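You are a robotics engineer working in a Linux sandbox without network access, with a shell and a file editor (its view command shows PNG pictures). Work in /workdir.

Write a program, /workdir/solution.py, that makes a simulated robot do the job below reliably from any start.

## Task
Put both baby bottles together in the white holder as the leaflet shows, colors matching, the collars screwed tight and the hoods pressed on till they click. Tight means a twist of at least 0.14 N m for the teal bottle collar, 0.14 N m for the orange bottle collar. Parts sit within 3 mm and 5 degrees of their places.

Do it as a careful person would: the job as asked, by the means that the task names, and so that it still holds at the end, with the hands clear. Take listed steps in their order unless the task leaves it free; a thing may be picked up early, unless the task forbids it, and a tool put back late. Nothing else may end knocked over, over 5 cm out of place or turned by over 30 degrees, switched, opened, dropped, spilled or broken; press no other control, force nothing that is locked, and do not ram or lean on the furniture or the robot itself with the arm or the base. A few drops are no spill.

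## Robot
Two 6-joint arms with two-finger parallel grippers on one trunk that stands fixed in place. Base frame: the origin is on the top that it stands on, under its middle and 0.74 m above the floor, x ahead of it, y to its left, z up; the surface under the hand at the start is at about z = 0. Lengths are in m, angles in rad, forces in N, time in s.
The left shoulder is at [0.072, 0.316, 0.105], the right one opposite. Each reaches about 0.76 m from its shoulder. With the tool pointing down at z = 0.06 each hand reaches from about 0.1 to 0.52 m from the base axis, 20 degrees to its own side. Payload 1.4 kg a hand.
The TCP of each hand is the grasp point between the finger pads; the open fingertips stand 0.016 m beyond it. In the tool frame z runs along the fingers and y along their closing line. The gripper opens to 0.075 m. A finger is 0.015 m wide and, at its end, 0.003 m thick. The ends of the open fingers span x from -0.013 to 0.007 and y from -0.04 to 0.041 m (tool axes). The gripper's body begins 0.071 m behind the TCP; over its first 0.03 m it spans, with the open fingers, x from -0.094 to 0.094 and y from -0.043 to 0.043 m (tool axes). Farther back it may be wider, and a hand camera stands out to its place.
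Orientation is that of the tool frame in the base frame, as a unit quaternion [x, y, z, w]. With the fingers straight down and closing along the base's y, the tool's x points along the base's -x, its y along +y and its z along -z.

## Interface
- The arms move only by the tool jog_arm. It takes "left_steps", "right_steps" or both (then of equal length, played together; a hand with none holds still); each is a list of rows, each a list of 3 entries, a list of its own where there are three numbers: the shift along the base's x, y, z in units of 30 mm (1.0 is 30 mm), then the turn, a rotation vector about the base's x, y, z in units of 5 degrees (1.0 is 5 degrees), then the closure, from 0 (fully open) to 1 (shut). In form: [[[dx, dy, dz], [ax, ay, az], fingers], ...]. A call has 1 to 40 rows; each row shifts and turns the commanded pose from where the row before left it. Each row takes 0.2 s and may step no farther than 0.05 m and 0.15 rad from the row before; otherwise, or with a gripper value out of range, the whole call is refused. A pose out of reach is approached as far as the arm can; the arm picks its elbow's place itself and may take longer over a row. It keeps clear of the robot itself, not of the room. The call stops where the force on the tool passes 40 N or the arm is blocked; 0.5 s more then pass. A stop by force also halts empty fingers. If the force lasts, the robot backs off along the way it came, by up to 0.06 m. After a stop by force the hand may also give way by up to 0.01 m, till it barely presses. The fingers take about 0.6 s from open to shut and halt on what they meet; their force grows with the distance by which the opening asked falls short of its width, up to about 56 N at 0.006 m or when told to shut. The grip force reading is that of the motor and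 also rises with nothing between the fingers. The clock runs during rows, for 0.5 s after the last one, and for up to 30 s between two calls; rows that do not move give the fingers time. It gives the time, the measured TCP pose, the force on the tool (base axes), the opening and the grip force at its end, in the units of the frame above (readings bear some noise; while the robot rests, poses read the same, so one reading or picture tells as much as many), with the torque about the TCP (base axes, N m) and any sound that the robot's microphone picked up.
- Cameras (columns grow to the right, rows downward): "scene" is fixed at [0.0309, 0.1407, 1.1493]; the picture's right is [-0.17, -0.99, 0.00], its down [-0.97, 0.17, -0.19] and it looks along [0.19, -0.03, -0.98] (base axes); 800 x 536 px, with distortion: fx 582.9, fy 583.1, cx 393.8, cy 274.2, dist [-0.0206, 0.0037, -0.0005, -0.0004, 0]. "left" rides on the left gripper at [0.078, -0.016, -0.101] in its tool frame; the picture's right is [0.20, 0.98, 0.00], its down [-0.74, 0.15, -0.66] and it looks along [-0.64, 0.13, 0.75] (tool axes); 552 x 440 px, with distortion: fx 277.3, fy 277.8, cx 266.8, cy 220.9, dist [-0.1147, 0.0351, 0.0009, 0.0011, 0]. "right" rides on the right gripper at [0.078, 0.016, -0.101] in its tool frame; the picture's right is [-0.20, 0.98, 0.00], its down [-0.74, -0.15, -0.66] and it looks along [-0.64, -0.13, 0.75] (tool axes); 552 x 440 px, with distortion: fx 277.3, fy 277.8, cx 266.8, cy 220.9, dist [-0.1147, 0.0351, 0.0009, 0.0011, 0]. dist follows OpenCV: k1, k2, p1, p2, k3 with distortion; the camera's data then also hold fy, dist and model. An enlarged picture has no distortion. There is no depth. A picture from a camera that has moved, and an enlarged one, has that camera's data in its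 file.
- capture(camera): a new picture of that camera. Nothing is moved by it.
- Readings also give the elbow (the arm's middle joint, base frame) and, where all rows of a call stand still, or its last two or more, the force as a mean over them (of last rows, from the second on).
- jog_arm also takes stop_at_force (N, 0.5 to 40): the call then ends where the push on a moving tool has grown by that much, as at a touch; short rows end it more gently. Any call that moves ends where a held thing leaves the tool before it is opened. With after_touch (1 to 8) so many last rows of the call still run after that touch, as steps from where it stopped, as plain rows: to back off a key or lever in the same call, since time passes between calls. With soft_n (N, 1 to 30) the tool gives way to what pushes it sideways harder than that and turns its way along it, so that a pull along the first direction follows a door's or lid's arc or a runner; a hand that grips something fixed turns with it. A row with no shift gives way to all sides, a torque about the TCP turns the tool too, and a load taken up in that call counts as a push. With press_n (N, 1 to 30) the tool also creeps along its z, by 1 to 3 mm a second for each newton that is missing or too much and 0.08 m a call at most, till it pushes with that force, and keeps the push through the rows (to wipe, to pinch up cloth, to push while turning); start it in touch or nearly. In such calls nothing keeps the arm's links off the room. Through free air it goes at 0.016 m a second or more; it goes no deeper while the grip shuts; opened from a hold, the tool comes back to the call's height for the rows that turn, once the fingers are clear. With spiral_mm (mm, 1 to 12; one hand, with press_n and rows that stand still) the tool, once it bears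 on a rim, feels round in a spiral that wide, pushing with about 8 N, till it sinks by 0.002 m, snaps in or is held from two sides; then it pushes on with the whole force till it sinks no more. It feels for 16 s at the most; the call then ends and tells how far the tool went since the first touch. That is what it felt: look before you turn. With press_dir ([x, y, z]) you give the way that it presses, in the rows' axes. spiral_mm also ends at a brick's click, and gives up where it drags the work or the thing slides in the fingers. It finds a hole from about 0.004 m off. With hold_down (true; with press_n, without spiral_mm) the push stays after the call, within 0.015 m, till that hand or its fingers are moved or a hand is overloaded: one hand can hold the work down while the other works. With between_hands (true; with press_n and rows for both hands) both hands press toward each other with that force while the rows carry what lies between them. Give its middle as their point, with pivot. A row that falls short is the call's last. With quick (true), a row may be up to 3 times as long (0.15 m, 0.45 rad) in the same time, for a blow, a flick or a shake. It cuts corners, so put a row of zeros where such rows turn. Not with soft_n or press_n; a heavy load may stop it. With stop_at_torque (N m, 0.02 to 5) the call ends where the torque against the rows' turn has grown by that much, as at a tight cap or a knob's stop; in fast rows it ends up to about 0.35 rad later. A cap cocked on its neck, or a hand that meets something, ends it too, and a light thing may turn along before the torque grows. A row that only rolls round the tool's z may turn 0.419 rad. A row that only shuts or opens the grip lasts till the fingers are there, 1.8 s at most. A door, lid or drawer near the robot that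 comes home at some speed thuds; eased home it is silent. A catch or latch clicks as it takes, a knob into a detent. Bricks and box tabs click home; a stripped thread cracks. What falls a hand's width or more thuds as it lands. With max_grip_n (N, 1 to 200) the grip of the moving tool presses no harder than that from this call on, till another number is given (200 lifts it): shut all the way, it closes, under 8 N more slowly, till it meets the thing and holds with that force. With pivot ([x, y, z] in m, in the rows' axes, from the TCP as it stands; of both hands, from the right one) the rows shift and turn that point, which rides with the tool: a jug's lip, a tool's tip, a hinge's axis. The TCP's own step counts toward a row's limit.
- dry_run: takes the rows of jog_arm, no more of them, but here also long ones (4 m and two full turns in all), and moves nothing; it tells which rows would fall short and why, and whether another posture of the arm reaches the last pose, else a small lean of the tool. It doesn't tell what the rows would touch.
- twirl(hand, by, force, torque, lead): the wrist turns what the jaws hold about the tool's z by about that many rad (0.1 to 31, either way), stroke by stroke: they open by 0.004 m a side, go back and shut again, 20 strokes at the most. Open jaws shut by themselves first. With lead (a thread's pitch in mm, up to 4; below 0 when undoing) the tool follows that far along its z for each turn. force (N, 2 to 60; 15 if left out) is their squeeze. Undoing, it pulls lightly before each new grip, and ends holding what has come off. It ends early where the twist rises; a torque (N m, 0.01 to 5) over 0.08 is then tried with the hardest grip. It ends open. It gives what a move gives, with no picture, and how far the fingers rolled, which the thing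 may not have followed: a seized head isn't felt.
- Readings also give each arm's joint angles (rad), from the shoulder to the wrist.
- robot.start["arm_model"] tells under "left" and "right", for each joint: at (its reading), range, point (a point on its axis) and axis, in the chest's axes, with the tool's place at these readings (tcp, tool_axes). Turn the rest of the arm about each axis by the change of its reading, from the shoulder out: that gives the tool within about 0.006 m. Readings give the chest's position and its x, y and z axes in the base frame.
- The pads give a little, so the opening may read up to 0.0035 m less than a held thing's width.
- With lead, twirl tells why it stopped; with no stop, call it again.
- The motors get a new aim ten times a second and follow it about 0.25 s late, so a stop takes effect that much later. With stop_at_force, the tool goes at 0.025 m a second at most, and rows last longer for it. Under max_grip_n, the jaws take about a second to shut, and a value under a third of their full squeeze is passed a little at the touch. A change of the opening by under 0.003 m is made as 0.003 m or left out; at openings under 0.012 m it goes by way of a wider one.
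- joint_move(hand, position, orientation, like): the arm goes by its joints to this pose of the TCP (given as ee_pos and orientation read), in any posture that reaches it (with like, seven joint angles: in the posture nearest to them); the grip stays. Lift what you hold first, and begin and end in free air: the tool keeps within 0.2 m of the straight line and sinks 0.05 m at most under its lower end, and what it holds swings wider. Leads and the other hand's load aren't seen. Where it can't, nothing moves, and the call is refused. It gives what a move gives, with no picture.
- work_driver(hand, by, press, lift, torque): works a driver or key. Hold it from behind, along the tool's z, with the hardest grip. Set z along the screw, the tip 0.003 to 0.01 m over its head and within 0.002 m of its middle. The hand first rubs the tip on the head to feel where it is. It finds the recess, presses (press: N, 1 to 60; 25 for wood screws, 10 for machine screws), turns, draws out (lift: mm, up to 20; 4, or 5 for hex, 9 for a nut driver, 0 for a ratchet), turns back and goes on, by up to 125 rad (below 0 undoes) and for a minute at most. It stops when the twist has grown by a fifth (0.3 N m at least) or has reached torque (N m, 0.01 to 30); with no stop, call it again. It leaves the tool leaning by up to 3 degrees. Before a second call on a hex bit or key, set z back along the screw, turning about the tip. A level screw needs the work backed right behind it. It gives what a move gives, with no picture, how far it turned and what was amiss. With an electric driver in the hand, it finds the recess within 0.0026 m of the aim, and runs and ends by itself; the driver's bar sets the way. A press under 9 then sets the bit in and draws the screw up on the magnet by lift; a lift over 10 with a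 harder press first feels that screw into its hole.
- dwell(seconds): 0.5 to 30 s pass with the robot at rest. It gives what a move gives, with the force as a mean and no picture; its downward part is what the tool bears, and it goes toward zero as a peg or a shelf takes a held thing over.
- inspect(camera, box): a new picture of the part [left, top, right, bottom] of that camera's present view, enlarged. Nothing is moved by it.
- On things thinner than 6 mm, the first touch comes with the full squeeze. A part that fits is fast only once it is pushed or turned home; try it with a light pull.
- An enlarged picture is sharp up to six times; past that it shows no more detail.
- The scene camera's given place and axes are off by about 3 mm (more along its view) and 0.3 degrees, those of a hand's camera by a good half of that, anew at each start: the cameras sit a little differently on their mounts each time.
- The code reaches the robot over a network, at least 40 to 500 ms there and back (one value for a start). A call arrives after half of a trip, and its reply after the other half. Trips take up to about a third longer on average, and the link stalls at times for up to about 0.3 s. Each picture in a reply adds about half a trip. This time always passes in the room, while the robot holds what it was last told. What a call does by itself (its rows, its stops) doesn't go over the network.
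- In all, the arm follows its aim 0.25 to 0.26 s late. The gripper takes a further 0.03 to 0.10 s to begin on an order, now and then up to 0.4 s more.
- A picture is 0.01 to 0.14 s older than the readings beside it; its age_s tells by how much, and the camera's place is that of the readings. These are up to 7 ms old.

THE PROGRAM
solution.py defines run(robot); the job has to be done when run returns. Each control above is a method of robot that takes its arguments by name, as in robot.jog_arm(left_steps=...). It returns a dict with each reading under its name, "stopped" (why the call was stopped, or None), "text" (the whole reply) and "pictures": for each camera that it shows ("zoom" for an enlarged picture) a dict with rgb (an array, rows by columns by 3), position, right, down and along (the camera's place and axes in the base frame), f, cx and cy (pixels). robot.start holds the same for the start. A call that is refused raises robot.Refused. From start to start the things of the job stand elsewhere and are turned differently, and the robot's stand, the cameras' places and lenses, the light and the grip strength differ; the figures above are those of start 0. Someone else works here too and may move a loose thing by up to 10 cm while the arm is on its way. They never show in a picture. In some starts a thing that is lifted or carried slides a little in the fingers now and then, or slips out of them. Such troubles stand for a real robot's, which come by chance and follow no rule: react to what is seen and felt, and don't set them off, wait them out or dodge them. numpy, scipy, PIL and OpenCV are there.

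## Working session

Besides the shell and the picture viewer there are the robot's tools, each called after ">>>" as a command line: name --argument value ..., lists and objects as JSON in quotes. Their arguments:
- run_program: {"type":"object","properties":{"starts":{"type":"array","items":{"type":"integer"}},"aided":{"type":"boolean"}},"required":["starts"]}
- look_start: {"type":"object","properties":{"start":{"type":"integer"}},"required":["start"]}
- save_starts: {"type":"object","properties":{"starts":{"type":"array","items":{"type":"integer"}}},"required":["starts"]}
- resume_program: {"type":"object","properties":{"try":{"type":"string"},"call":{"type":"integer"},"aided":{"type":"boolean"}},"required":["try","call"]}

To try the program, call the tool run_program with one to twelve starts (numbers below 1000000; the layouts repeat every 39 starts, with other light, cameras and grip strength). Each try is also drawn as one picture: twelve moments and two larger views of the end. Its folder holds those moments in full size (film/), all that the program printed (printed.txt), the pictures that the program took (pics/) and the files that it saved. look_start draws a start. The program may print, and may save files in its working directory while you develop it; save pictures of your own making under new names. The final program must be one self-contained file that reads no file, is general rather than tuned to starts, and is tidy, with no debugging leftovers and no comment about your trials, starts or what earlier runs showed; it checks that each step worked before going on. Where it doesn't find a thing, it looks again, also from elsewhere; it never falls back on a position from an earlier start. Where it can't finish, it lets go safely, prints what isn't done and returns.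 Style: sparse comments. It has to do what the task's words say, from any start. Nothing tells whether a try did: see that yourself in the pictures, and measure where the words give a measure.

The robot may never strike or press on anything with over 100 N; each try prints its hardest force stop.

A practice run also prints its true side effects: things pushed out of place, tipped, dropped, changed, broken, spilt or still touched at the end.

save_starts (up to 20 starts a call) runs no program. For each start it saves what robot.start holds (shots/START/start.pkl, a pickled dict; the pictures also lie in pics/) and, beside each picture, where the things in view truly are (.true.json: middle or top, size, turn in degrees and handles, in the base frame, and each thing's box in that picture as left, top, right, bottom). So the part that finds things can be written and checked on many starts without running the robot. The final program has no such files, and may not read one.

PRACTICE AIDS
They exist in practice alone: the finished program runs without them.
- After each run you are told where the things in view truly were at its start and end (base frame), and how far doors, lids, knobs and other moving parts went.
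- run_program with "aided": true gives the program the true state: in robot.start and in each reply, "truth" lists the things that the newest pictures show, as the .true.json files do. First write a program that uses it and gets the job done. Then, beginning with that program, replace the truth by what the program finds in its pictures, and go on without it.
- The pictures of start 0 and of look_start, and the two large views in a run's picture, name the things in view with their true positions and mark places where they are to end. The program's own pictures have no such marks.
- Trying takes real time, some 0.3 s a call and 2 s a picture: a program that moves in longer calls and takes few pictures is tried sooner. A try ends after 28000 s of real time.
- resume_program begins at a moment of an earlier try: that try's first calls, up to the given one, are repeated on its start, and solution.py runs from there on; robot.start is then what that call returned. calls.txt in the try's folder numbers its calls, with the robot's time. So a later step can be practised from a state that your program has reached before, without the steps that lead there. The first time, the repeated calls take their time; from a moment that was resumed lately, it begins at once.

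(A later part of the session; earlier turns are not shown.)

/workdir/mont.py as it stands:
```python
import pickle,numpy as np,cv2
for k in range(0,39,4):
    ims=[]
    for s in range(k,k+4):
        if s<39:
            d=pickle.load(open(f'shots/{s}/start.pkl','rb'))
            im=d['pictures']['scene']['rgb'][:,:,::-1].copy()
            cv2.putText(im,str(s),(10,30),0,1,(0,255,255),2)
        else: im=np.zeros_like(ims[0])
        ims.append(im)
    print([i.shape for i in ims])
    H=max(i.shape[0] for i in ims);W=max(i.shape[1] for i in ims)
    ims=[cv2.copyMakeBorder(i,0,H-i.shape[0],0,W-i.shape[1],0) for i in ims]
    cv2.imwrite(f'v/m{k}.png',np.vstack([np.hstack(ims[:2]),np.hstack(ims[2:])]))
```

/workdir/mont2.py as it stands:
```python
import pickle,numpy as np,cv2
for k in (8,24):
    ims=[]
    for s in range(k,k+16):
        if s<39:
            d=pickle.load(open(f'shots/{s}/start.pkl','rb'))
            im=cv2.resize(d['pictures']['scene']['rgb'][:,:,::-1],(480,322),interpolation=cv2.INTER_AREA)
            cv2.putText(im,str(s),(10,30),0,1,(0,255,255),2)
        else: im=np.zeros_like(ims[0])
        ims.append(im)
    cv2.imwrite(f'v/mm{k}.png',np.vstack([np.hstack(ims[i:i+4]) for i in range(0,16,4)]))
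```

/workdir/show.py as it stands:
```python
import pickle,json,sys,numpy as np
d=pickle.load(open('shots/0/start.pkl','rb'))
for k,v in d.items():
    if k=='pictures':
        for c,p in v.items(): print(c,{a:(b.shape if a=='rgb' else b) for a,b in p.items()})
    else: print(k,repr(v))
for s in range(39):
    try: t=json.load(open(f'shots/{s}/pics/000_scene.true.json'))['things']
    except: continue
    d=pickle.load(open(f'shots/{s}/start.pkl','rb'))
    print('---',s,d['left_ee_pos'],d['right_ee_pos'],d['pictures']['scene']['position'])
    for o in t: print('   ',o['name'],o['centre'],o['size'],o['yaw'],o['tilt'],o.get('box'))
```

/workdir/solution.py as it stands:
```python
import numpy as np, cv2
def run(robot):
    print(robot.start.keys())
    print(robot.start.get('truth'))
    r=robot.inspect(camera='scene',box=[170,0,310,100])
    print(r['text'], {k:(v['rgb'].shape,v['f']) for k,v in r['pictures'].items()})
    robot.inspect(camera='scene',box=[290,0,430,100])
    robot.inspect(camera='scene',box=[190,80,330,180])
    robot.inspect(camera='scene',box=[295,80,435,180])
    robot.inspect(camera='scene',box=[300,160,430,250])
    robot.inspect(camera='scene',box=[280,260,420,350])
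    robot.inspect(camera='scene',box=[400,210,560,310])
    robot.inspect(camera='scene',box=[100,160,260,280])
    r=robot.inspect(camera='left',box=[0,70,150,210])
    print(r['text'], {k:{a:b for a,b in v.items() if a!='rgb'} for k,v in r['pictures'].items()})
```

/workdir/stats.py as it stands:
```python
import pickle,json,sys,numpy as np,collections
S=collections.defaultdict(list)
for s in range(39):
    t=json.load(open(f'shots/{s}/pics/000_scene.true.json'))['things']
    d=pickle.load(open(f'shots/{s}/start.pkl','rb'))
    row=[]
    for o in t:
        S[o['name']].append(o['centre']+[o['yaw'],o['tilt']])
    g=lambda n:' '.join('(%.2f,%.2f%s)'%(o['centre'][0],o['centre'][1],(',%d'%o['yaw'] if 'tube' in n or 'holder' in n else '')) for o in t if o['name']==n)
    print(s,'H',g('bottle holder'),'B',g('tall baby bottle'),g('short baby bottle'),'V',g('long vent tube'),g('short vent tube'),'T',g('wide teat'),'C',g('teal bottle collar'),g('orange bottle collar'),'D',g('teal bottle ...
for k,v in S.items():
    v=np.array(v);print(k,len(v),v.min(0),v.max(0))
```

```bash
cd /workdir; ls -R runs/003_start0 | head -60; cat runs/003_start0/calls.txt; python3 - <<'E'
import cv2,glob,numpy as np
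f=sorted(glob.glob('runs/003_start0/pics/*zoom*.png'));print(f)
ims=[cv2.imread(x) for x in f]
print([i.shape for i in ims])
ims=[cv2.copyMakeBorder(i,0,600-i.shape[0],0,800-i.shape[1],0) for i in ims]
cv2.imwrite('v/a.png',np.vstack([np.hstack(ims[:2]),np.hstack(ims[2:4])]))
cv2.imwrite('v/b.png',np.vstack([np.hstack(ims[4:6]),np.hstack(ims[6:8])]))
E
```

```text
runs/003_start0:
calls.txt
film
film.png
pics
printed.txt
solution.py

runs/003_start0/film:
00_0s.png
01_0s.png
02_0s.png
03_0s.png
04_0s.png
05_0s.png
06_2s.png
07_2s.png
08_2s.png
09_2s.png
10_2s.png
11_2s.png

runs/003_start0/pics:
000_left.json
000_left.png
000_right.json
000_right.png
000_scene.json
000_scene.png
001_zoom.json
001_zoom.png
002_zoom.json
002_zoom.png
003_zoom.json
003_zoom.png
004_zoom.json
004_zoom.png
005_zoom.json
005_zoom.png
006_zoom.json
006_zoom.png
007_zoom.json
007_zoom.png
008_zoom.json
008_zoom.png
009_zoom.json
009_zoom.png
1 0.1 s inspect
2 0.4 s inspect
3 0.7 s inspect
4 0.9 s inspect
5 1.2 s inspect
6 1.5 s inspect
7 1.7 s inspect
8 2.0 s inspect
9 2.3 s inspect
['runs/003_start0/pics/001_zoom.png', 'runs/003_start0/pics/002_zoom.png', 'runs/003_start0/pics/003_zoom.png', 'runs/003_start0/pics/004_zoom.png', 'runs/003_start0/pics/005_zoom.png', 'runs/003_start0/pics/006_zoom.png', 'runs/003_start0/pics/007_zoom.png', 'runs/003_start0/pics/008_zoom.png', 'runs/003_start0/pics/009_zoom.png']
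[(538, 800, 3), (538, 800, 3), (538, 800, 3), (538, 800, 3), (538, 800, 3), (538, 800, 3), (538, 800, 3), (538, 800, 3), (443, 552, 3)]
```

View /workdir/v/a.png

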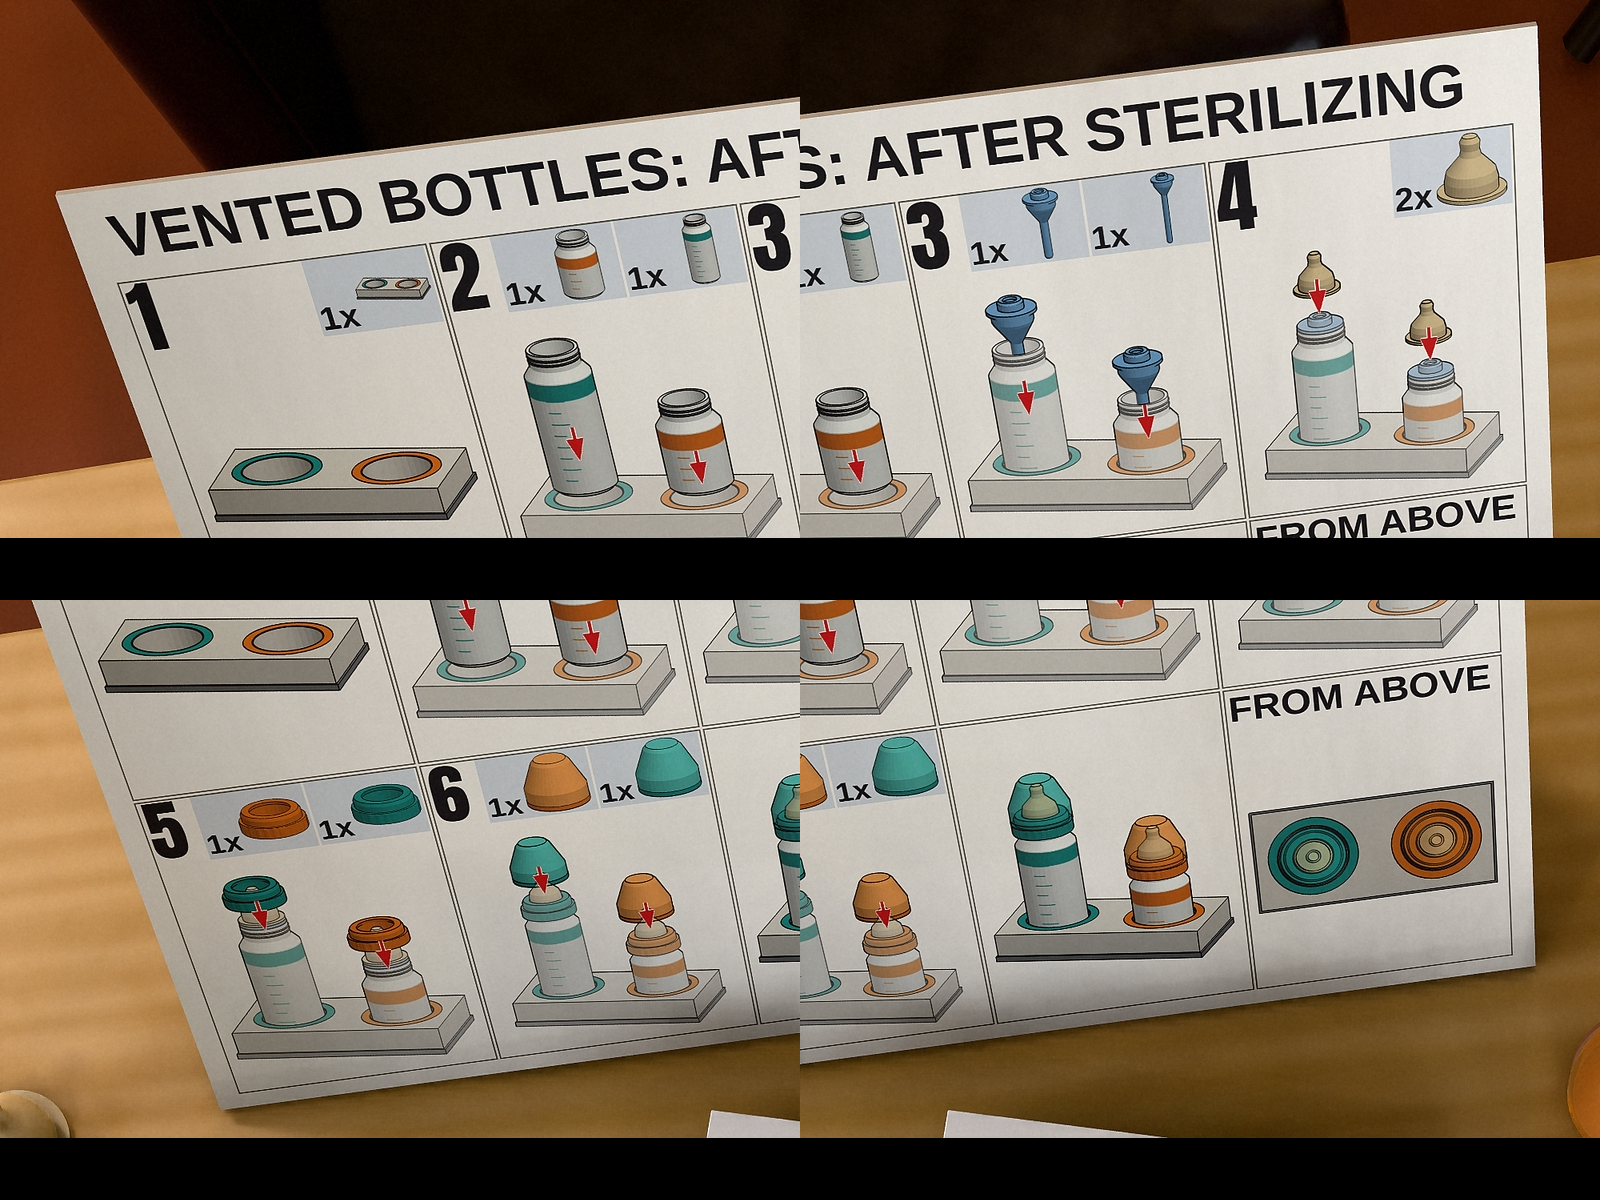

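View /workdir/v/b.png

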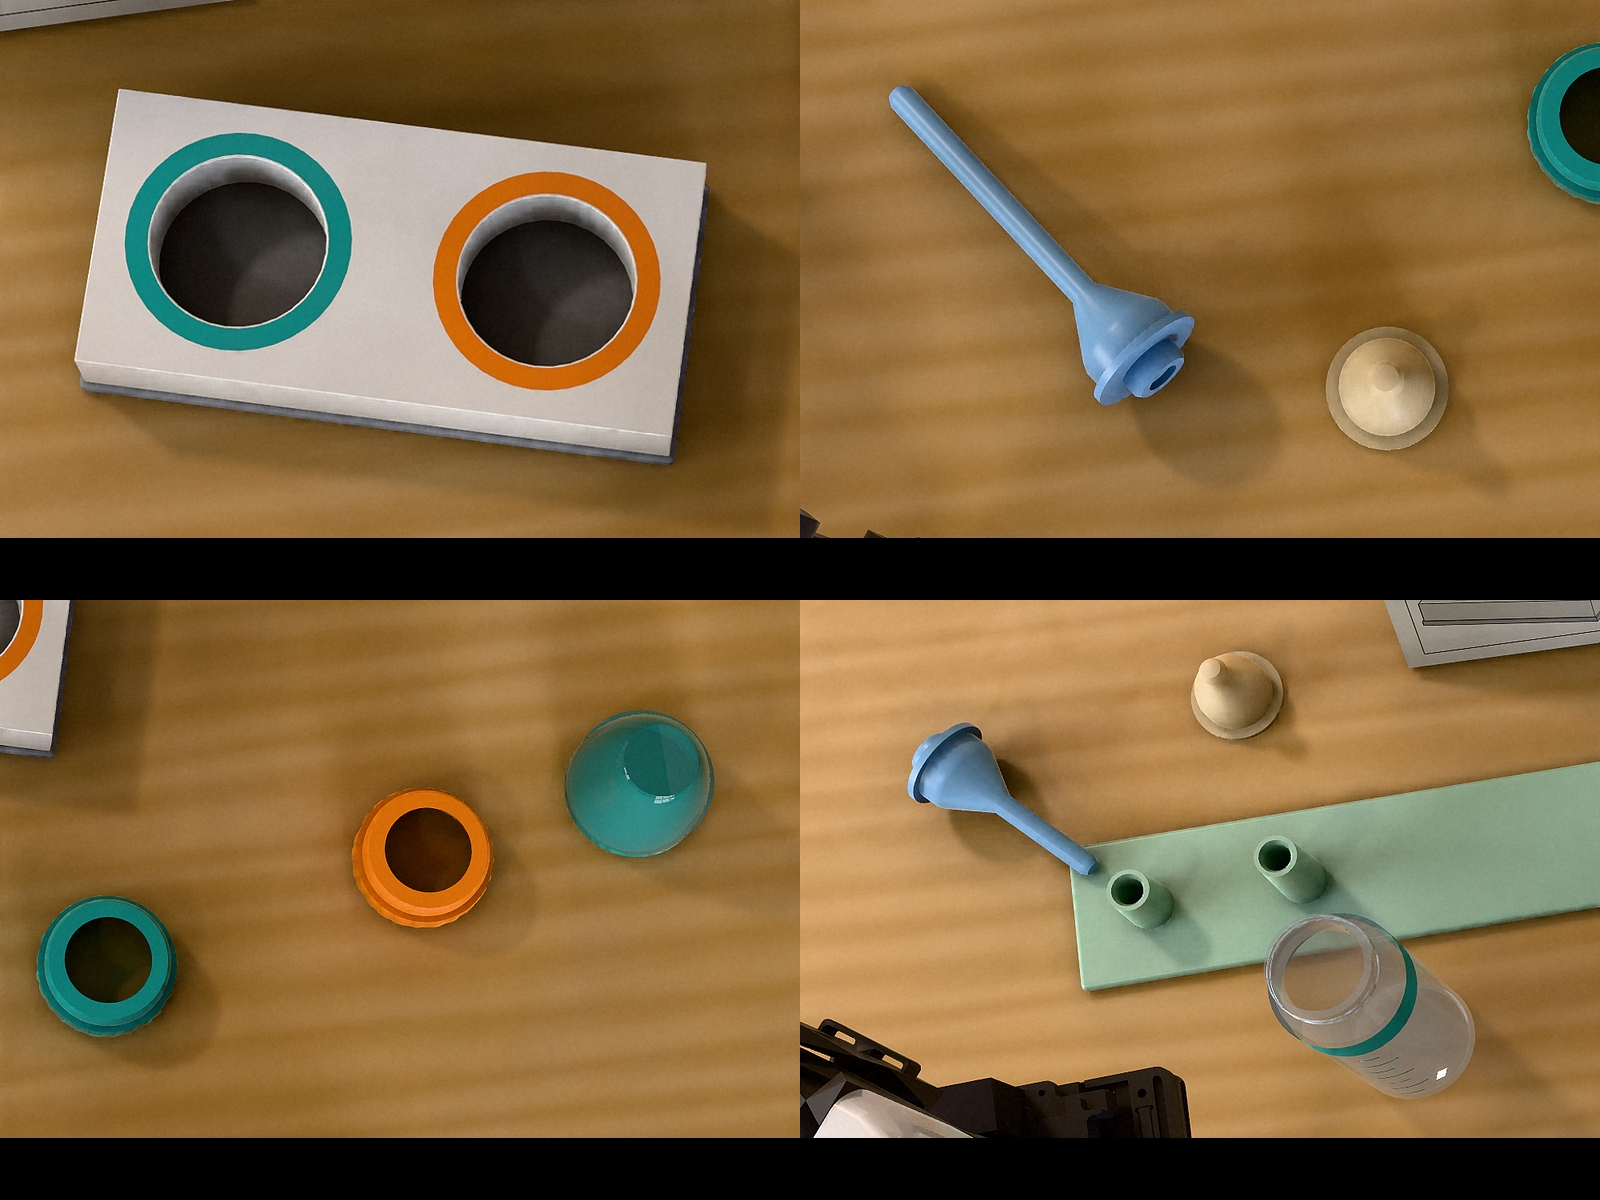

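>>> look_start --start 11

```text
t: 0.0
left_ee_pos: [0.2266, 0.6107, 0.1135]
left_orientation: [0.0, 1.0, 0.004, -0.002]
left_force: [-0.9, 1.0, 0.3]
left_torque: [0.02, 0.03, 0.03]
left_opening: 0.0751
left_gripper_force: 0.1
left_joint angles: [-0.972, 0.396, 0.0, 1.395, 1.346, 1.578, -0.972]
left_elbow: [0.1289, 0.401, 0.3491]
right_ee_pos: [0.3991, -0.2975, 0.1307]
right_orientation: [0.001, 1.0, 0.003, 0.004]
right_force: [-0.7, 0.8, 0.3]
right_torque: [0.03, 0.0, 0.0]
right_opening: 0.0751
right_gripper_force: 0.0
right_joint angles: [0.003, 0.433, 0.0, 1.272, 1.429, 1.566, 0.005]
right_elbow: [0.1909, -0.2991, 0.3448]
chest position: [-0.0, -0.0001, 0.105]
chest axes: [[1.0, 0.0, 0.0], [0.0, 1.0, 0.0], [0.0, 0.0, 1.0]]
pictures: runs/004_start11/pics/000_scene.png, runs/004_start11/pics/000_right.png, runs/004_start11/pics/000_left.png
```

View /workdir/runs/003_start0/film.png

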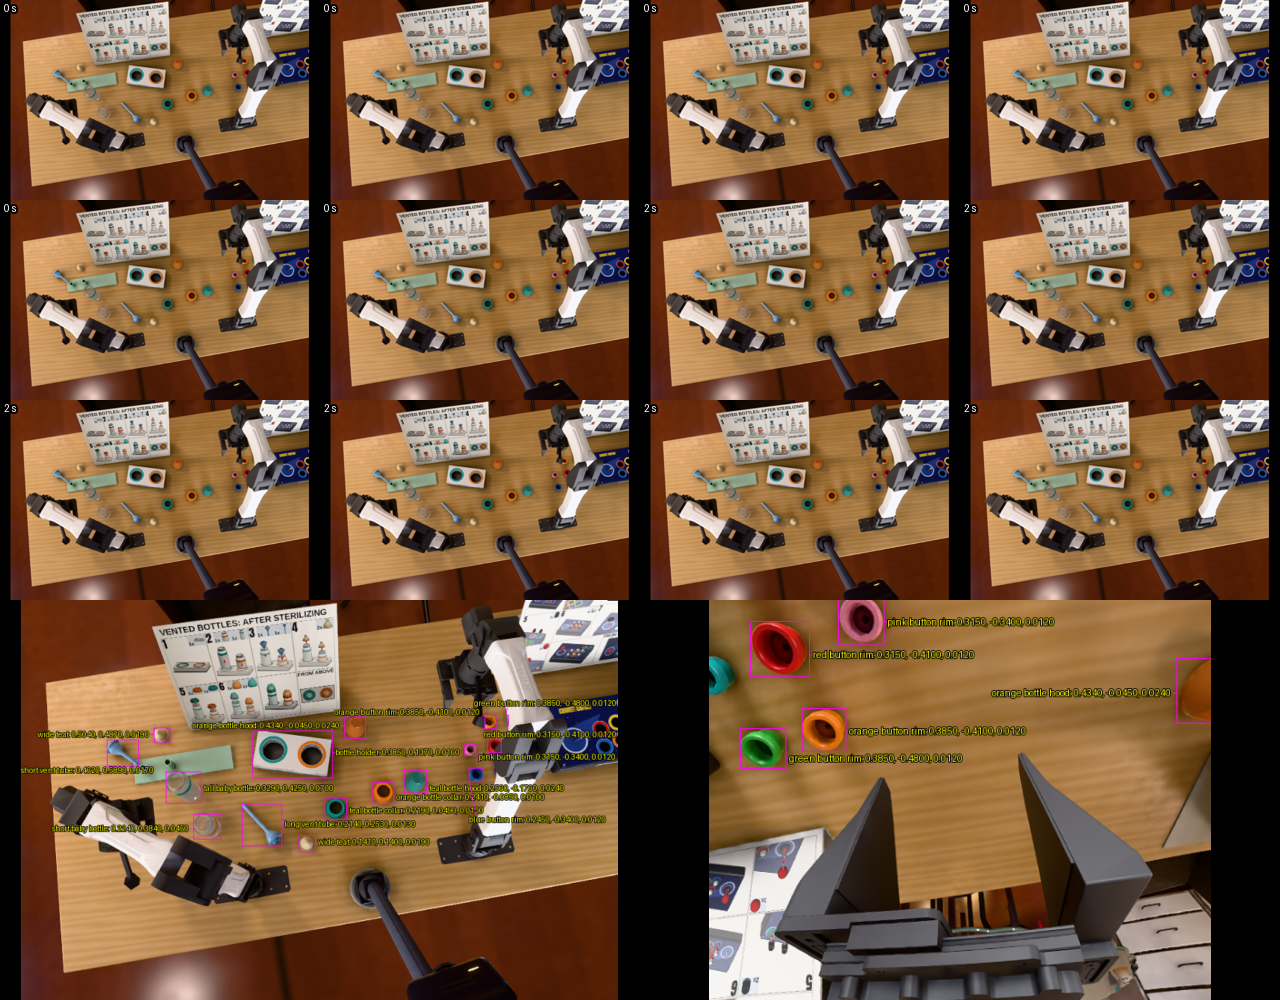

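```bash
mkdir -p /workdir/src /workdir/dev; cd /workdir; mv show.py mont.py mont2.py stats.py dev/; cat > src/kin.py <<'E'
import numpy as np
import cv2
from scipy.spatial.transform import Rotation as Rot

UP = np.array([0.0, 0.0, 1.0])


def unit(v):
    v = np.asarray(v, float)
    return v / np.maximum(np.linalg.norm(v, axis=-1, keepdims=True), 1e-12)


def rot(v):
    return Rot.from_rotvec(v).as_matrix()


def rotvec(R):
    return Rot.from_matrix(R).as_rotvec()


def pose(R, p):
    T = np.eye(4)
    T[:3, :3], T[:3, 3] = R, p
    return T


def inv(T):
    return pose(T[:3, :3].T, -T[:3, :3].T @ T[:3, 3])


def tool_axes(heading, tilt=0.0):
    """Closing line level; the fingers lean from straight down toward the heading."""
    return rot([0, 0, heading]) @ rot([0, -tilt, 0]) @ np.diag([-1.0, 1.0, -1.0])


class Kin:
    UPPER, FORE, BEND, WRIST, HAND, CRANK = 0.264, 0.25224, 0.24017, 0.074, 0.1663, 0.044
    LO = np.array([-2.583, -1.536, 0.035, -1.536, 0.035, -2.059])
    HI = np.array([3.019, 2.059, 3.054, 1.536, 3.107, 2.059])

    def __init__(self, side):
        self.s = 1.0 if side == 'right' else -1.0
        self.base = np.array([0.06, -0.3 * self.s, 0.105])

    def chain(self, q):
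        """Joint points, joint axes and tool pose for joint angles q (..., 6)."""
        q = np.asarray(q, float)
        a = self.s * q[..., 0]
        zero = np.zeros_like(a)
        out = np.stack([np.cos(a), np.sin(a), zero], -1)
        lat = np.stack([-np.sin(a), np.cos(a), zero], -1)
        ray = lambda t: out * np.sin(t)[..., None] + UP * np.cos(t)[..., None]
        sh = self.base + 0.02 * out
        el = sh + self.UPPER * ray(q[..., 1])
        w4 = el + self.FORE * ray(q[..., 1] + q[..., 2] - self.BEND)
        phi = q[..., 1] + q[..., 2] + q[..., 3]
        d, n = ray(phi), ray(phi + np.pi / 2)
        w5 = w4 + self.WRIST * d
        b = (self.s * (q[..., 4] - np.pi / 2))[..., None]
        z = d * np.cos(b) - lat * np.sin(b)
        y0 = lat * np.cos(b) + d * np.sin(b)
        c = (self.s * q[..., 5])[..., None]
        x = n * np.cos(c) + y0 * np.sin(c)
        R = np.stack([x, np.cross(z, x), z], -1)
        p = w5 + self.HAND * z + self.CRANK * x
        points = np.stack([self.base + 0 * sh, sh, el, w4, w5, w5], -2)
        axes = np.stack([self.s * UP + 0 * sh, lat, lat, lat, self.s * n, self.s * z], -2)
        return points, axes, R, p

    def fk(self, q):
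        return pose(*self.chain(q)[2:])

    def ik(self, R, p):
        """Joint angles (..., 6) with the elbow up, and the margin to the nearest limit."""
        R, p = np.asarray(R, float), np.asarray(p, float)
        x, z = R[..., 0], R[..., 2]
        w = p - self.HAND * z - self.CRANK * x - self.base
        a = np.arctan2(w[..., 1], w[..., 0])
        zero = np.zeros_like(a)
        out = np.stack([np.cos(a), np.sin(a), zero], -1)
        lat = np.stack([-np.sin(a), np.cos(a), zero], -1)
        dot = lambda u, v: np.sum(u * v, -1)
        b = -np.arcsin(np.clip(dot(z, lat), -1, 1))
        phi = (np.arctan2(dot(z, out), z[..., 2] + zero) + 0.8) % (2 * np.pi) - 0.8
        d = out * np.sin(phi)[..., None] + UP * np.cos(phi)[..., None]
        n = out * np.cos(phi)[..., None] - UP * np.sin(phi)[..., None]
        y0 = lat * np.cos(b)[..., None] + d * np.sin(b)[..., None]
        c = np.arctan2(dot(x, y0), dot(x, n))
        r = dot(w, out) - 0.02 - self.WRIST * np.sin(phi)
        h = w[..., 2] - self.WRIST * np.cos(phi)
        cos = (r * r + h * h - self.UPPER ** 2 - self.FORE ** 2) / (2 * self.UPPER * self.FORE)
        e = np.arccos(np.clip(cos, -1, 1))
        q2 = np.arctan2(r, h) - np.arctan2(self.FORE * np.sin(e), self.UPPER + self.FORE * np.cos(e))
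        q3 = e + self.BEND
        q = np.stack([self.s * a, q2, q3, phi - q2 - q3, np.pi / 2 + self.s * b, self.s * c], -1)
        margin = np.minimum(q - self.LO, self.HI - q).min(-1)
        return q, np.minimum(margin, np.where(np.abs(cos) < 1, e - 0.3, -1.0))
E
cat > dev/tk.py <<'E'
import sys,pickle;sys.path.insert(0,'src')
from kin import *
for s in (0,11,4):
  d=pickle.load(open(f'shots/{s}/start.pkl','rb'))
  for h in('left','right'):
    k=Kin(h);m=d['arm_model'][h];q=np.delete(m['at'],2)
    P,A,R,p=k.chain(q)
    print(h,np.round(p-np.array(m['tcp'])-[0,0,.105],4),np.abs(R.T-np.array(m['tool_axes'])).max(),np.abs(A-np.delete(m['axis'],2,0)).max(1).round(3), np.abs(k.ik(R,p)[0]-q).max())
k=Kin('right')
for tilt in (0,10,20,30,45,60,90):
    print('tilt',tilt,[ (r,max([z for z in np.arange(0,.6,.005) if k.ik(tool_axes(0,np.radians(tilt)),[.06+r,-.3,z])[1]>0.03] or [-1]).__round__(3).__float__()) for r in (.1,.15,.2,.25,.3,.35,.4,.45,.5,.55,.6)])
E
python3 dev/tk.py
```

```text
left [ 0.     -0.     -0.0001] 2.735168792154536e-05 [0. 0. 0. 0. 0. 0.] 6.661338147750939e-16
right [ 0. -0. -0.] 1.7248625898761295e-05 [0. 0. 0. 0. 0. 0.] 2.220446049250313e-16
left [-0.0001  0.0001 -0.    ] 5.4585048135626026e-05 [0. 0. 0. 0. 0. 0.] 4.440892098500626e-16
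right [-0.  0. -0.] 6.289270458762278e-05 [0. 0. 0. 0. 0. 0.] 8.881784197001252e-16
left [ 0. -0. -0.] 0.00011120545277152087 [0. 0. 0. 0. 0. 0.] 4.440892098500626e-16
right [-0.     -0.     -0.0001] 0.000132740076739937 [0. 0. 0. 0. 0. 0.] 4.440892098500626e-16
tilt 0 [(0.1, 0.14), (0.15, 0.16), (0.2, 0.17), (0.25, 0.17), (0.3, 0.16), (0.35, 0.14), (0.4, 0.105), (0.45, 0.045), (0.5, -1.0), (0.55, -1.0), (0.6, -1.0)]
tilt 10 [(0.1, 0.16), (0.15, 0.185), (0.2, 0.205), (0.25, 0.21), (0.3, 0.205), (0.35, 0.19), (0.4, 0.165), (0.45, 0.125), (0.5, 0.025), (0.55, -1.0), (0.6, -1.0)]
tilt 20 [(0.1, 0.18), (0.15, 0.22), (0.2, 0.24), (0.25, 0.25), (0.3, 0.25), (0.35, 0.24), (0.4, 0.225), (0.45, 0.19), (0.5, 0.12), (0.55, 0.005), (0.6, -1.0)]
tilt 30 [(0.1, 0.215), (0.15, 0.255), (0.2, 0.28), (0.25, 0.295), (0.3, 0.3), (0.35, 0.295), (0.4, 0.275), (0.45, 0.245), (0.5, 0.19), (0.55, 0.115), (0.6, -1.0)]
tilt 45 [(0.1, 0.275), (0.15, 0.325), (0.2, 0.35), (0.25, 0.365), (0.3, 0.37), (0.35, 0.37), (0.4, 0.35), (0.45, 0.32), (0.5, 0.28), (0.55, 0.225), (0.6, 0.155)]
tilt 60 [(0.1, -1.0), (0.15, 0.405), (0.2, 0.43), (0.25, 0.44), (0.3, 0.445), (0.35, 0.435), (0.4, 0.415), (0.45, 0.39), (0.5, 0.36), (0.55, 0.32), (0.6, 0.265)]
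tilt 90 [(0.1, -1.0), (0.15, -1.0), (0.2, 0.565), (0.25, 0.57), (0.3, 0.565), (0.35, 0.56), (0.4, 0.55), (0.45, 0.53), (0.5, 0.51), (0.55, 0.475), (0.6, 0.44)]
```

```bash
cd /workdir; cat > dev/util.py <<'E'

import pickle, time
LOG = []
def meas(r, h):
    return pose(Rot.from_quat(r[h + '_orientation']).as_matrix(), r[h + '_ee_pos'])
def show(tag, r, h, T=None):
    M = meas(r, h)
    s = '%s t=%.1f %s p=%s F=%s M=%s op=%.4f g=%.1f stop=%s' % (tag, r['t'], h, np.round(M[:3, 3] * 1000, 1), r[h + '_force'], r[h + '_torque'], r[h + '_opening'], r[h + '_gripper_force'], r['stopped'])
    if T is not None:
        s += ' dp=%s dr=%s' % (np.round((M[:3, 3] - T[:3, 3]) * 1000, 1), np.round(np.degrees(rotvec(M[:3, :3] @ T[:3, :3].T)), 2))
    print(s)
def rows_to(A, B, grip, n=None, step=0.03):
    dp, dr = B[:3, 3] - A[:3, 3], rotvec(B[:3, :3] @ A[:3, :3].T)
    n = n or max(1, int(np.ceil(max(np.linalg.norm(dp) / step, np.linalg.norm(dr) / 0.12))))
    return [[(dp / n / 0.03).tolist(), (np.degrees(dr) / n / 5).tolist(), grip]] * n
E
cat > dev/e1.py <<'E'
def run(robot):
    r = robot.start
    C = {h: meas(r, h) for h in ('left', 'right')}
    def go(h, T, g=0, **k):
        t0 = time.time()
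        r = robot.jog_arm(**{h + '_steps': rows_to(C[h], T, g)}, **k)
        C[h] = T
        show('go', r, h, T)
        print('   real', round(time.time() - t0, 2), list(r['pictures']))
        return r
    r = go('right', pose(tool_axes(0, 0.5), [0.36, -0.3, 0.22]))
    print(r['text']); print([k for k in r])
    for i in range(3):
        r = go('right', C['right'])
    r = robot.dwell(seconds=2); show('dwell', r, 'right', C['right'])
    for d in (0.002, 0.002, 0.002, 0.002, -0.002, -0.002, -0.002, -0.002,-0.002,-0.002):
        T = C['right'].copy(); T[2, 3] += d
        go('right', T)
    for d in (0.002, 0.002, 0.002, 0.002, -0.002, -0.002, -0.002, -0.002,-0.002,-0.002):
        T = C['right'].copy(); T[1, 3] += d
        go('right', T)
    r = go('left', pose(tool_axes(0.6, 0.5), [0.19, 0.53, 0.25]))
    T = pose(tool_axes(-0.9, 1.3), [0.33, 0.1, 0.3])
    print(robot.dry_run(left_steps=rows_to(C['left'], T, 0))['text'])
    t0 = time.time()
    r = robot.joint_move(hand='left', position=T[:3, 3].tolist(), orientation=Rot.from_matrix(T[:3, :3]).as_quat().tolist())
    print(r['text'], time.time() - t0); show('jm', r, 'left', T)
    C['left'] = T
    go('left', T)
    go('right', pose(tool_axes(1.0, 0.6), [0.27, -0.15, 0.3]))
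    t0 = time.time()
    r = robot.capture(camera='scene'); print(time.time() - t0, r.keys(), r['text'])
    for c in ('left', 'right'):
        t0 = time.time()
        robot.capture(camera=c); print(time.time() - t0)
    t0 = time.time()
    robot.inspect(camera='scene', box=[300, 100, 620, 320]); print(time.time() - t0)
    go('right', C['right'], 1); go('left', C['left'], 1)
    robot.inspect(camera='scene', box=[300, 100, 620, 320])
    for c in ('left', 'right'): robot.capture(camera=c)
E
cat src/kin.py dev/util.py dev/e1.py > solution.py
```

```text
(no output)
```

>>> run_program --starts '[0]'

```text
start 0: the program ran to its end; ended at 37 s after 39 calls; force stops 0; side effects: none; picture: runs/005_start0/film.png
truly, at the start (base frame, m): bottle holder middle [0.385, 0.137, 0.016], turned -107.0 degrees; tall baby bottle middle [0.329, 0.425, 0.07], turned -85.0 degrees; long vent tube middle [0.214, 0.253, 0.013], turned -54.0 degrees; wide teat middle [0.504, 0.487, 0.019], turned 59.0 degrees; short baby bottle middle [0.224, 0.384, 0.045], turned 131.0 degrees; short vent tube middle [0.462, 0.589, 0.017], turned 135.0 degrees; wide teat middle [0.141, 0.14, 0.019], turned -16.0 degrees; teal bottle collar middle [0.219, 0.049, 0.01], turned 161.0 degrees; teal bottle hood middle [0.256, -0.176, 0.024], turned -146.0 degrees; orange bottle collar middle [0.241, -0.085, 0.01], turned -75.0 degrees; orange bottle hood middle [0.434, -0.045, 0.024], turned 85.0 degrees; pink button rim middle [0.315, -0.34, 0.012], turned -90.0 degrees; orange button rim middle [0.385, -0.41, 0.012], turned -90.0 degrees; red button rim middle [0.315, -0.41, 0.012], turned -90.0 degrees; blue button rim middle [0.245, -0.34, 0.012], turned -90.0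 degrees; green button rim middle [0.385, -0.48, 0.012], turned -90.0 degrees
truly, at the end (base frame, m): bottle holder middle [0.385, 0.137, 0.016], turned -107.0 degrees; tall baby bottle middle [0.329, 0.425, 0.07], turned -85.0 degrees; long vent tube middle [0.214, 0.253, 0.013], turned -54.0 degrees; wide teat middle [0.504, 0.487, 0.019], turned 59.0 degrees; short baby bottle middle [0.224, 0.384, 0.045], turned 131.0 degrees; short vent tube middle [0.462, 0.589, 0.017], turned 135.0 degrees; wide teat middle [0.141, 0.14, 0.019], turned -16.0 degrees; teal bottle collar middle [0.219, 0.049, 0.01], turned 161.0 degrees; teal bottle hood middle [0.256, -0.176, 0.024], turned -146.0 degrees; orange bottle collar middle [0.241, -0.085, 0.01], turned -75.0 degrees; orange bottle hood middle [0.434, -0.045, 0.024], turned 85.0 degrees; blue button rim middle [0.245, -0.34, 0.012], turned -90.0 degrees; pink button rim middle [0.315, -0.34, 0.012], turned -90.0 degrees; leaflet middle [0.593, 0.194, 0.133], turned -92.0 degrees; red button rim middle [0.315, -0.41, 0.012], turned -90.0 degrees
-298.7  215.7] F=[-0.6, 0.7, -0.2] M=[-0.02, 0.0, -0.01] op=0.0750 g=0.0 stop=None dp=[-0.4 -0.7 -0.3] dr=[ 0.06  0.3  -0.22]
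   real 1.64 []
go t=22.9 right p=[ 359.2 -299.9  215.6] F=[1.1, 0.8, 0.8] M=[-0.03, 0.02, -0.01] op=0.0750 g=0.0 stop=None dp=[-0.8  0.1 -0.4] dr=[ 0.06  0.3  -0.22]
   real 1.46 []
go t=23.8 right p=[ 359.  -302.6  215.3] F=[0.8, 0.4, -0.4] M=[-0.01, 0.02, -0.07] op=0.0750 g=0.1 stop=None dp=[-1.  -0.6 -0.7] dr=[ 0.06  0.3  -0.22]
   real 2.02 []
go t=24.7 right p=[ 358.4 -304.   215. ] F=[-1.7, 0.0, -2.0] M=[0.0, 0.01, -0.04] op=0.0750 g=0.1 stop=None dp=[-1.6  0.  -1. ] dr=[ 0.06  0.41 -0.22]
   real 1.25 []
go t=26.8 left p=[189.9 530.2 249.9] F=[0.5, -0.8, -1.9] M=[0.06, 0.0, 0.02] op=0.0750 g=0.0 stop=None dp=[-0.1  0.2 -0.1] dr=[-0.1   0.4  -0.16]
   real 3.11 []
every row is in reach
t: 28.9
left_ee_pos: [0.3297, 0.0993, 0.2998]
left_orientation: [0.346, 0.718, -0.265, 0.543]
left_force: [1.3, 0.9, -1.8]
left_torque: [0.02, -0.04, -0.02]
left_opening: 0.075
left_gripper_force: 0.0
left_joint angles: [0.44, -0.532, 0.0, 2.033, 0.374, 1.127, -0.131]
left_elbow: [-0.043, 0.349, 0.3332]
right_ee_pos: [0.3584, -0.3041, 0.2151]
right_orientation: [0.002, 0.97, 0.0, 0.244]
right_force: [0.0, 1.1, -1.1]
right_torque: [0.0, 0.02, -0.03]
right_opening: 0.075
right_gripper_force: 0.0
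right_joint angles: [-0.017, -0.134, 0.0, 1.62, 1.164, 1.564, -0.01]
right_elbow: [0.0439, -0.2999, 0.367]
chest position: [-0.0001, -0.0001, 0.1049]
chest axes: [[1.0, 0.0, 0.0], [0.0, 1.0, 0.0], [0.0, 0.0, 1.0]] 3.5907111167907715
jm t=28.9 left p=[329.7  99.3 299.8] F=[1.3, 0.9, -1.8] M=[0.02, -0.04, -0.02] op=0.0750 g=0.0 stop=None dp=[-0.3 -0.7 -0.2] dr=[-0.05  0.31 -0.1 ]
go t=29.8 left p=[329.7  99.4 299.8] F=[1.1, 0.5, 0.0] M=[0.05, -0.01, 0.01] op=0.0750 g=0.1 stop=None dp=[-0.3 -0.6 -0.2] dr=[ 0.03  0.27 -0.04]
   real 2.4 []
go t=32.3 right p=[ 268.  -149.8  298.8] F=[2.3, 0.1, 2.1] M=[0.04, 0.02, 0.01] op=0.0750 g=0.1 stop=None dp=[-2.   0.2 -1.2] dr=[-0.18  0.01 -0.23]
   real 3.98 []
1.6234750747680664 dict_keys(['stopped', 'text', 'taken', 'pictures']) taken
2.091860771179199
2.1011385917663574
1.488257646560669
go t=34.7 right p=[ 268.2 -150.   298.8] F=[-0.7, 0.5, 0.5] M=[-0.02, 0.02, -0.02] op=0.0000 g=39.6 stop=None dp=[-1.8  0.  -1.2] dr=[-0.23  0.11 -0.21]
   real 1.84 []
go t=36.0 left p=[330.  100.3 299.6] F=[-1.1, 0.6, -1.4] M=[0.02, -0.02, 0.03] op=0.0000 g=40.3 stop=None dp=[ 0.   0.3 -0.4] dr=[-0.04 -0.05 -0.14]
   real 1.79 []
```

```bash
cd /workdir; d=$(ls -d runs/* | tail -1); echo $d; cat $d/printed.txt | cut -c1-260; ls $d/pics | wc -l
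```

```text
runs/005_start0
go t=1.6 right p=[ 359.4 -301.3  219.8] F=[3.2, 0.6, 2.1] M=[-0.01, 0.08, -0.03] op=0.0750 g=0.0 stop=None dp=[-0.6 -1.3 -0.2] dr=[ 0.17  0.41 -0.19]
   real 2.88 []
t: 1.6
left_ee_pos: [0.1876, 0.5275, 0.1314]
left_orientation: [-0.001, 1.0, 0.002, 0.001]
left_force: [0.2, 0.6, 0.8]
left_torque: [0.01, 0.02, 0.0]
left_opening: 0.075
left_gripper_force: 0.1
left_joint angles: [-0.925, 0.045, 0.0, 1.754, 1.339, 1.573, -0.923]
left_elbow: [0.0791, 0.3249, 0.369]
right_ee_pos: [0.3594, -0.3013, 0.2198]
right_orientation: [0.002, 0.97, 0.001, 0.244]
right_force: [3.2, 0.6, 2.1]
right_torque: [-0.01, 0.08, -0.03]
right_opening: 0.075
right_gripper_force: 0.0
right_joint angles: [-0.007, -0.124, 0.0, 1.59, 1.183, 1.567, -0.002]
right_elbow: [0.047, -0.3, 0.3671]
right joints allow a turn about the tool's z of: [2.094, -2.094]
chest position: [-0.0001, -0.0001, 0.1049]
chest axes: [[1.0, 0.0, 0.0], [0.0, 1.0, 0.0], [0.0, 0.0, 1.0]]
['stopped', 'text', 't', 'left_ee_pos', 'left_orientation', 'left_force', 'left_torque', 'left_opening', 'left_gripper_force', 'left_joint angles', 'left_elbow', 'right_ee_pos', 'right_orientation', 'right_force', 'right_torque', 'right_opening', 'right_grippe
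go t=2.5 right p=[ 359.4 -301.4  219.8] F=[2.3, 1.1, 1.7] M=[-0.01, 0.02, 0.0] op=0.0750 g=0.1 stop=None dp=[-0.6 -1.4 -0.2] dr=[ 0.17  0.41 -0.19]
   real 1.61 []
go t=3.4 right p=[ 359.4 -301.4  219.7] F=[1.6, 0.8, 1.6] M=[0.0, 0.02, -0.05] op=0.0750 g=0.1 stop=None dp=[-0.6 -1.4 -0.3] dr=[ 0.17  0.41 -0.19]
   real 1.28 []
go t=4.3 right p=[ 359.3 -301.4  219.7] F=[1.8, 0.6, 2.3] M=[-0.01, 0.02, -0.04] op=0.0750 g=0.1 stop=None dp=[-0.7 -1.4 -0.3] dr=[ 0.17  0.41 -0.19]
   real 1.15 []
dwell t=7.0 right p=[ 359.3 -301.4  219.7] F=[2.0, 1.0, 1.3] M=[-0.05, -0.01, -0.01] op=0.0750 g=0.1 stop=None dp=[-0.7 -1.4 -0.3] dr=[ 0.17  0.41 -0.19]
go t=7.8 right p=[ 360.5 -301.   221.8] F=[-1.1, -0.1, -1.7] M=[-0.02, -0.05, 0.02] op=0.0750 g=0.0 stop=None dp=[ 0.5 -1.  -0.2] dr=[ 0.14  0.16 -0.08]
   real 2.29 []
go t=8.7 right p=[ 360.5 -300.9  223.2] F=[-1.5, -0.6, -2.7] M=[-0.02, -0.03, -0.02] op=0.0750 g=0.1 stop=None dp=[ 0.5 -0.9 -0.8] dr=[ 0.14  0.16 -0.08]
   real 1.13 []
go t=9.6 right p=[ 359.9 -300.6  225.8] F=[-1.5, -0.1, -2.5] M=[0.05, -0.04, 0.01] op=0.0750 g=0.0 stop=None dp=[-0.1 -0.6 -0.2] dr=[ 0.14  0.05 -0.08]
   real 1.18 []
go t=10.5 right p=[ 359.6 -300.3  227.8] F=[-1.0, -0.4, -1.7] M=[0.03, -0.02, -0.01] op=0.0750 g=0.0 stop=None dp=[-0.4 -0.3 -0.2] dr=[0.22 0.05 0.06]
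   real 1.14 []
go t=11.4 right p=[ 359.4 -300.7  226. ] F=[1.9, -0.1, 0.1] M=[0.0, 0.05, 0.02] op=0.0750 g=0.1 stop=None dp=[-0.6 -0.7  0. ] dr=[0.22 0.27 0.06]
   real 1.27 []
go t=12.3 right p=[ 359.2 -300.5  223.7] F=[2.2, -0.1, 1.2] M=[-0.01, 0.04, 0.0] op=0.0750 g=0.1 stop=None dp=[-0.8 -0.5 -0.3] dr=[ 0.14  0.41 -0.08]
   real 1.15 []
go t=13.2 right p=[ 359.5 -300.8  222.1] F=[3.8, 0.0, 3.7] M=[-0.03, 0.05, 0.0] op=0.0750 g=0.0 stop=None dp=[-0.5 -0.8  0.1] dr=[ 0.14  0.41 -0.08]
   real 1.99 []
go t=14.1 right p=[ 360.  -301.   219.5] F=[0.9, 0.1, 2.1] M=[0.0, 0.03, -0.01] op=0.0750 g=0.0 stop=None dp=[ 0.  -1.  -0.5] dr=[ 0.14  0.41 -0.08]
   real 1.59 []
go t=14.9 right p=[ 359.1 -301.1  217.4] F=[2.0, 0.7, 3.0] M=[0.01, 0.04, 0.01] op=0.0750 g=0.0 stop=None dp=[-0.9 -1.1 -0.6] dr=[ 0.14  0.41 -0.08]
   real 1.48 []
go t=15.8 right p=[ 359.8 -299.8  216.2] F=[0.7, -0.6, 0.1] M=[0.04, 0.01, 0.01] op=0.0750 g=0.0 stop=None dp=[-0.2  0.2  0.2] dr=[0.22 0.41 0.06]
   real 1.3 []
go t=16.7 right p=[ 359.4 -298.1  215.7] F=[1.8, -0.2, 1.8] M=[0.03, 0.04, 0.06] op=0.0750 g=0.1 stop=None dp=[-0.6 -0.1 -0.3] dr=[0.22 0.41 0.06]
   real 1.16 []
go t=17.6 right p=[ 359.2 -295.6  215.4] F=[1.8, -0.9, 1.0] M=[0.02, 0.01, 0.02] op=0.0750 g=0.1 stop=None dp=[-0.8  0.4 -0.6] dr=[0.3  0.41 0.2 ]
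   real 1.17 []
go t=18.5 right p=[ 359.1 -294.7  215.4] F=[1.4, -1.0, -1.1] M=[-0.03, -0.02, 0.02] op=0.0750 g=0.0 stop=None dp=[-0.9 -0.7 -0.6] dr=[0.3  0.41 0.2 ]
   real 1.91 []
go t=19.4 right p=[ 359.5 -292.   216.1] F=[3.5, -1.2, 2.4] M=[0.0, 0.03, 0.06] op=0.0750 g=0.1 stop=None dp=[-0.5  0.   0.1] dr=[0.3  0.27 0.2 ]
   real 1.08 []
go t=20.3 right p=[ 359.7 -293.5  215.8] F=[-0.5, 1.1, 0.1] M=[0.01, 0.02, -0.01] op=0.0750 g=0.1 stop=None dp=[-0.3  0.5 -0.2] dr=[ 0.14  0.3  -0.08]
   real 1.1 []
go t=21.2 right p=[ 359.7 -295.7  215.7] F=[-0.5, 1.5, 0.3] M=[-0.02, 0.01, -0.02] op=0.0750 g=0.1 stop=None dp=[-0.3  0.3 -0.3] dr=[ 0.06  0.3  -0.22]
   real 1.28 []
go t=22.1 right p=[ 359.6 -298.7  215.7] F=[-0.6, 0.7, -0.2] M=[-0.02, 0.0, -0.01] op=0.0750 g=0.0 stop=None dp=[-0.4 -0.7 -0.3] dr=[ 0.06  0.3  -0.22]
   real 1.64 []
go t=22.9 right p=[ 359.2 -299.9  215.6] F=[1.1, 0.8, 0.8] M=[-0.03, 0.02, -0.01] op=0.0750 g=0.0 stop=None dp=[-0.8  0.1 -0.4] dr=[ 0.06  0.3  -0.22]
   real 1.46 []
go t=23.8 right p=[ 359.  -302.6  215.3] F=[0.8, 0.4, -0.4] M=[-0.01, 0.02, -0.07] op=0.0750 g=0.1 stop=None dp=[-1.  -0.6 -0.7] dr=[ 0.06  0.3  -0.22]
   real 2.02 []
go t=24.7 right p=[ 358.4 -304.   215. ] F=[-1.7, 0.0, -2.0] M=[0.0, 0.01, -0.04] op=0.0750 g=0.1 stop=None dp=[-1.6  0.  -1. ] dr=[ 0.06  0.41 -0.22]
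   real 1.25 []
go t=26.8 left p=[189.9 530.2 249.9] F=[0.5, -0.8, -1.9] M=[0.06, 0.0, 0.02] op=0.0750 g=0.0 stop=None dp=[-0.1  0.2 -0.1] dr=[-0.1   0.4  -0.16]
   real 3.11 []
every row is in reach
t: 28.9
left_ee_pos: [0.3297, 0.0993, 0.2998]
left_orientation: [0.346, 0.718, -0.265, 0.543]
left_force: [1.3, 0.9, -1.8]
left_torque: [0.02, -0.04, -0.02]
left_opening: 0.075
left_gripper_force: 0.0
left_joint angles: [0.44, -0.532, 0.0, 2.033, 0.374, 1.127, -0.131]
left_elbow: [-0.043, 0.349, 0.3332]
right_ee_pos: [0.3584, -0.3041, 0.2151]
right_orientation: [0.002, 0.97, 0.0, 0.244]
right_force: [0.0, 1.1, -1.1]
right_torque: [0.0, 0.02, -0.03]
right_opening: 0.075
right_gripper_force: 0.0
right_joint angles: [-0.017, -0.134, 0.0, 1.62, 1.164, 1.564, -0.01]
right_elbow: [0.0439, -0.2999, 0.367]
chest position: [-0.0001, -0.0001, 0.1049]
chest axes: [[1.0, 0.0, 0.0], [0.0, 1.0, 0.0], [0.0, 0.0, 1.0]] 3.5907111167907715
jm t=28.9 left p=[329.7  99.3 299.8] F=[1.3, 0.9, -1.8] M=[0.02, -0.04, -0.02] op=0.0750 g=0.0 stop=None dp=[-0.3 -0.7 -0.2] dr=[-0.05  0.31 -0.1 ]
go t=29.8 left p=[329.7  99.4 299.8] F=[1.1, 0.5, 0.0] M=[0.05, -0.01, 0.01] op=0.0750 g=0.1 stop=None dp=[-0.3 -0.6 -0.2] dr=[ 0.03  0.27 -0.04]
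   real 2.4 []
go t=32.3 right p=[ 268.  -149.8  298.8] F=[2.3, 0.1, 2.1] M=[0.04, 0.02, 0.01] op=0.0750 g=0.1 stop=None dp=[-2.   0.2 -1.2] dr=[-0.18  0.01 -0.23]
   real 3.98 []
1.6234750747680664 dict_keys(['stopped', 'text', 'taken', 'pictures']) taken
2.091860771179199
2.1011385917663574
1.488257646560669
go t=34.7 right p=[ 268.2 -150.   298.8] F=[-0.7, 0.5, 0.5] M=[-0.02, 0.02, -0.02] op=0.0000 g=39.6 stop=None dp=[-1.8  0.  -1.2] dr=[-0.23  0.11 -0.21]
   real 1.84 []
go t=36.0 left p=[330.  100.3 299.6] F=[-1.1, 0.6, -1.4] M=[0.02, -0.02, 0.03] op=0.0000 g=40.3 stop=None dp=[ 0.   0.3 -0.4] dr=[-0.04 -0.05 -0.14]
   real 1.79 []
20
```

```bash
cd /workdir; ls runs/005_start0/pics; cat > dev/mont.py <<'E'
import sys,cv2,numpy as np
def mont(files,out,cols=2,scale=1.0):
    ims=[cv2.imread(f) if isinstance(f,str) else f for f in files]
    if scale!=1: ims=[cv2.resize(i,None,fx=scale,fy=scale,interpolation=cv2.INTER_AREA) for i in ims]
    while len(ims)%cols: ims.append(np.zeros((2,2,3),np.uint8))
    rows=[]
    for k in range(0,len(ims),cols):
        r=ims[k:k+cols];H=max(i.shape[0] for i in r)
        rows.append(np.hstack([cv2.copyMakeBorder(i,0,H-i.shape[0],0,2,0) for i in r]))
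    W=max(r.shape[1] for r in rows)
    cv2.imwrite(out,np.vstack([cv2.copyMakeBorder(r,0,2,0,W-r.shape[1],0) for r in rows]))
if __name__=='__main__':
    mont(sys.argv[4:],sys.argv[1],int(sys.argv[2]),float(sys.argv[3]))
E
p=runs/005_start0/pics; python3 dev/mont.py v/a.png 3 1 $p/00[2-3]*.png $p/007*.png $p/00[45]*.png
```

```text
000_left.json
000_left.png
000_right.json
000_right.png
000_scene.json
000_scene.png
036_scene.json
036_scene.png
037_left.json
037_left.png
038_right.json
038_right.png
039_zoom.json
039_zoom.png
042_zoom.json
042_zoom.png
043_left.json
043_left.png
044_right.json
044_right.png[ WARN:0@0.008] global loadsave.cpp:275 findDecoder imread_('runs/005_start0/pics/00[2-3]*.png'): can't open/read file: check file path/integrity
[ WARN:0@0.008] global loadsave.cpp:275 findDecoder imread_('runs/005_start0/pics/007*.png'): can't open/read file: check file path/integrity
[ WARN:0@0.008] global loadsave.cpp:275 findDecoder imread_('runs/005_start0/pics/00[45]*.png'): can't open/read file: check file path/integrity
Traceback (most recent call last):
  File "/workdir/dev/mont.py", line 13, in <module>
    mont(sys.argv[4:],sys.argv[1],int(sys.argv[2]),float(sys.argv[3]))
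    ~~~~^^^^^^^^^^^^^^^^^^^^^^^^^^^^^^^^^^^^^^^^^^^^^^^^^^^^^^^^^^^^^^
  File "/workdir/dev/mont.py", line 8, in mont
    r=ims[k:k+cols];H=max(i.shape[0] for i in r)
                      ~~~^^^^^^^^^^^^^^^^^^^^^^^
  File "/workdir/dev/mont.py", line 8, in <genexpr>
    r=ims[k:k+cols];H=max(i.shape[0] for i in r)
                          ^^^^^^^
AttributeError: 'NoneType' object has no attribute 'shape'
```

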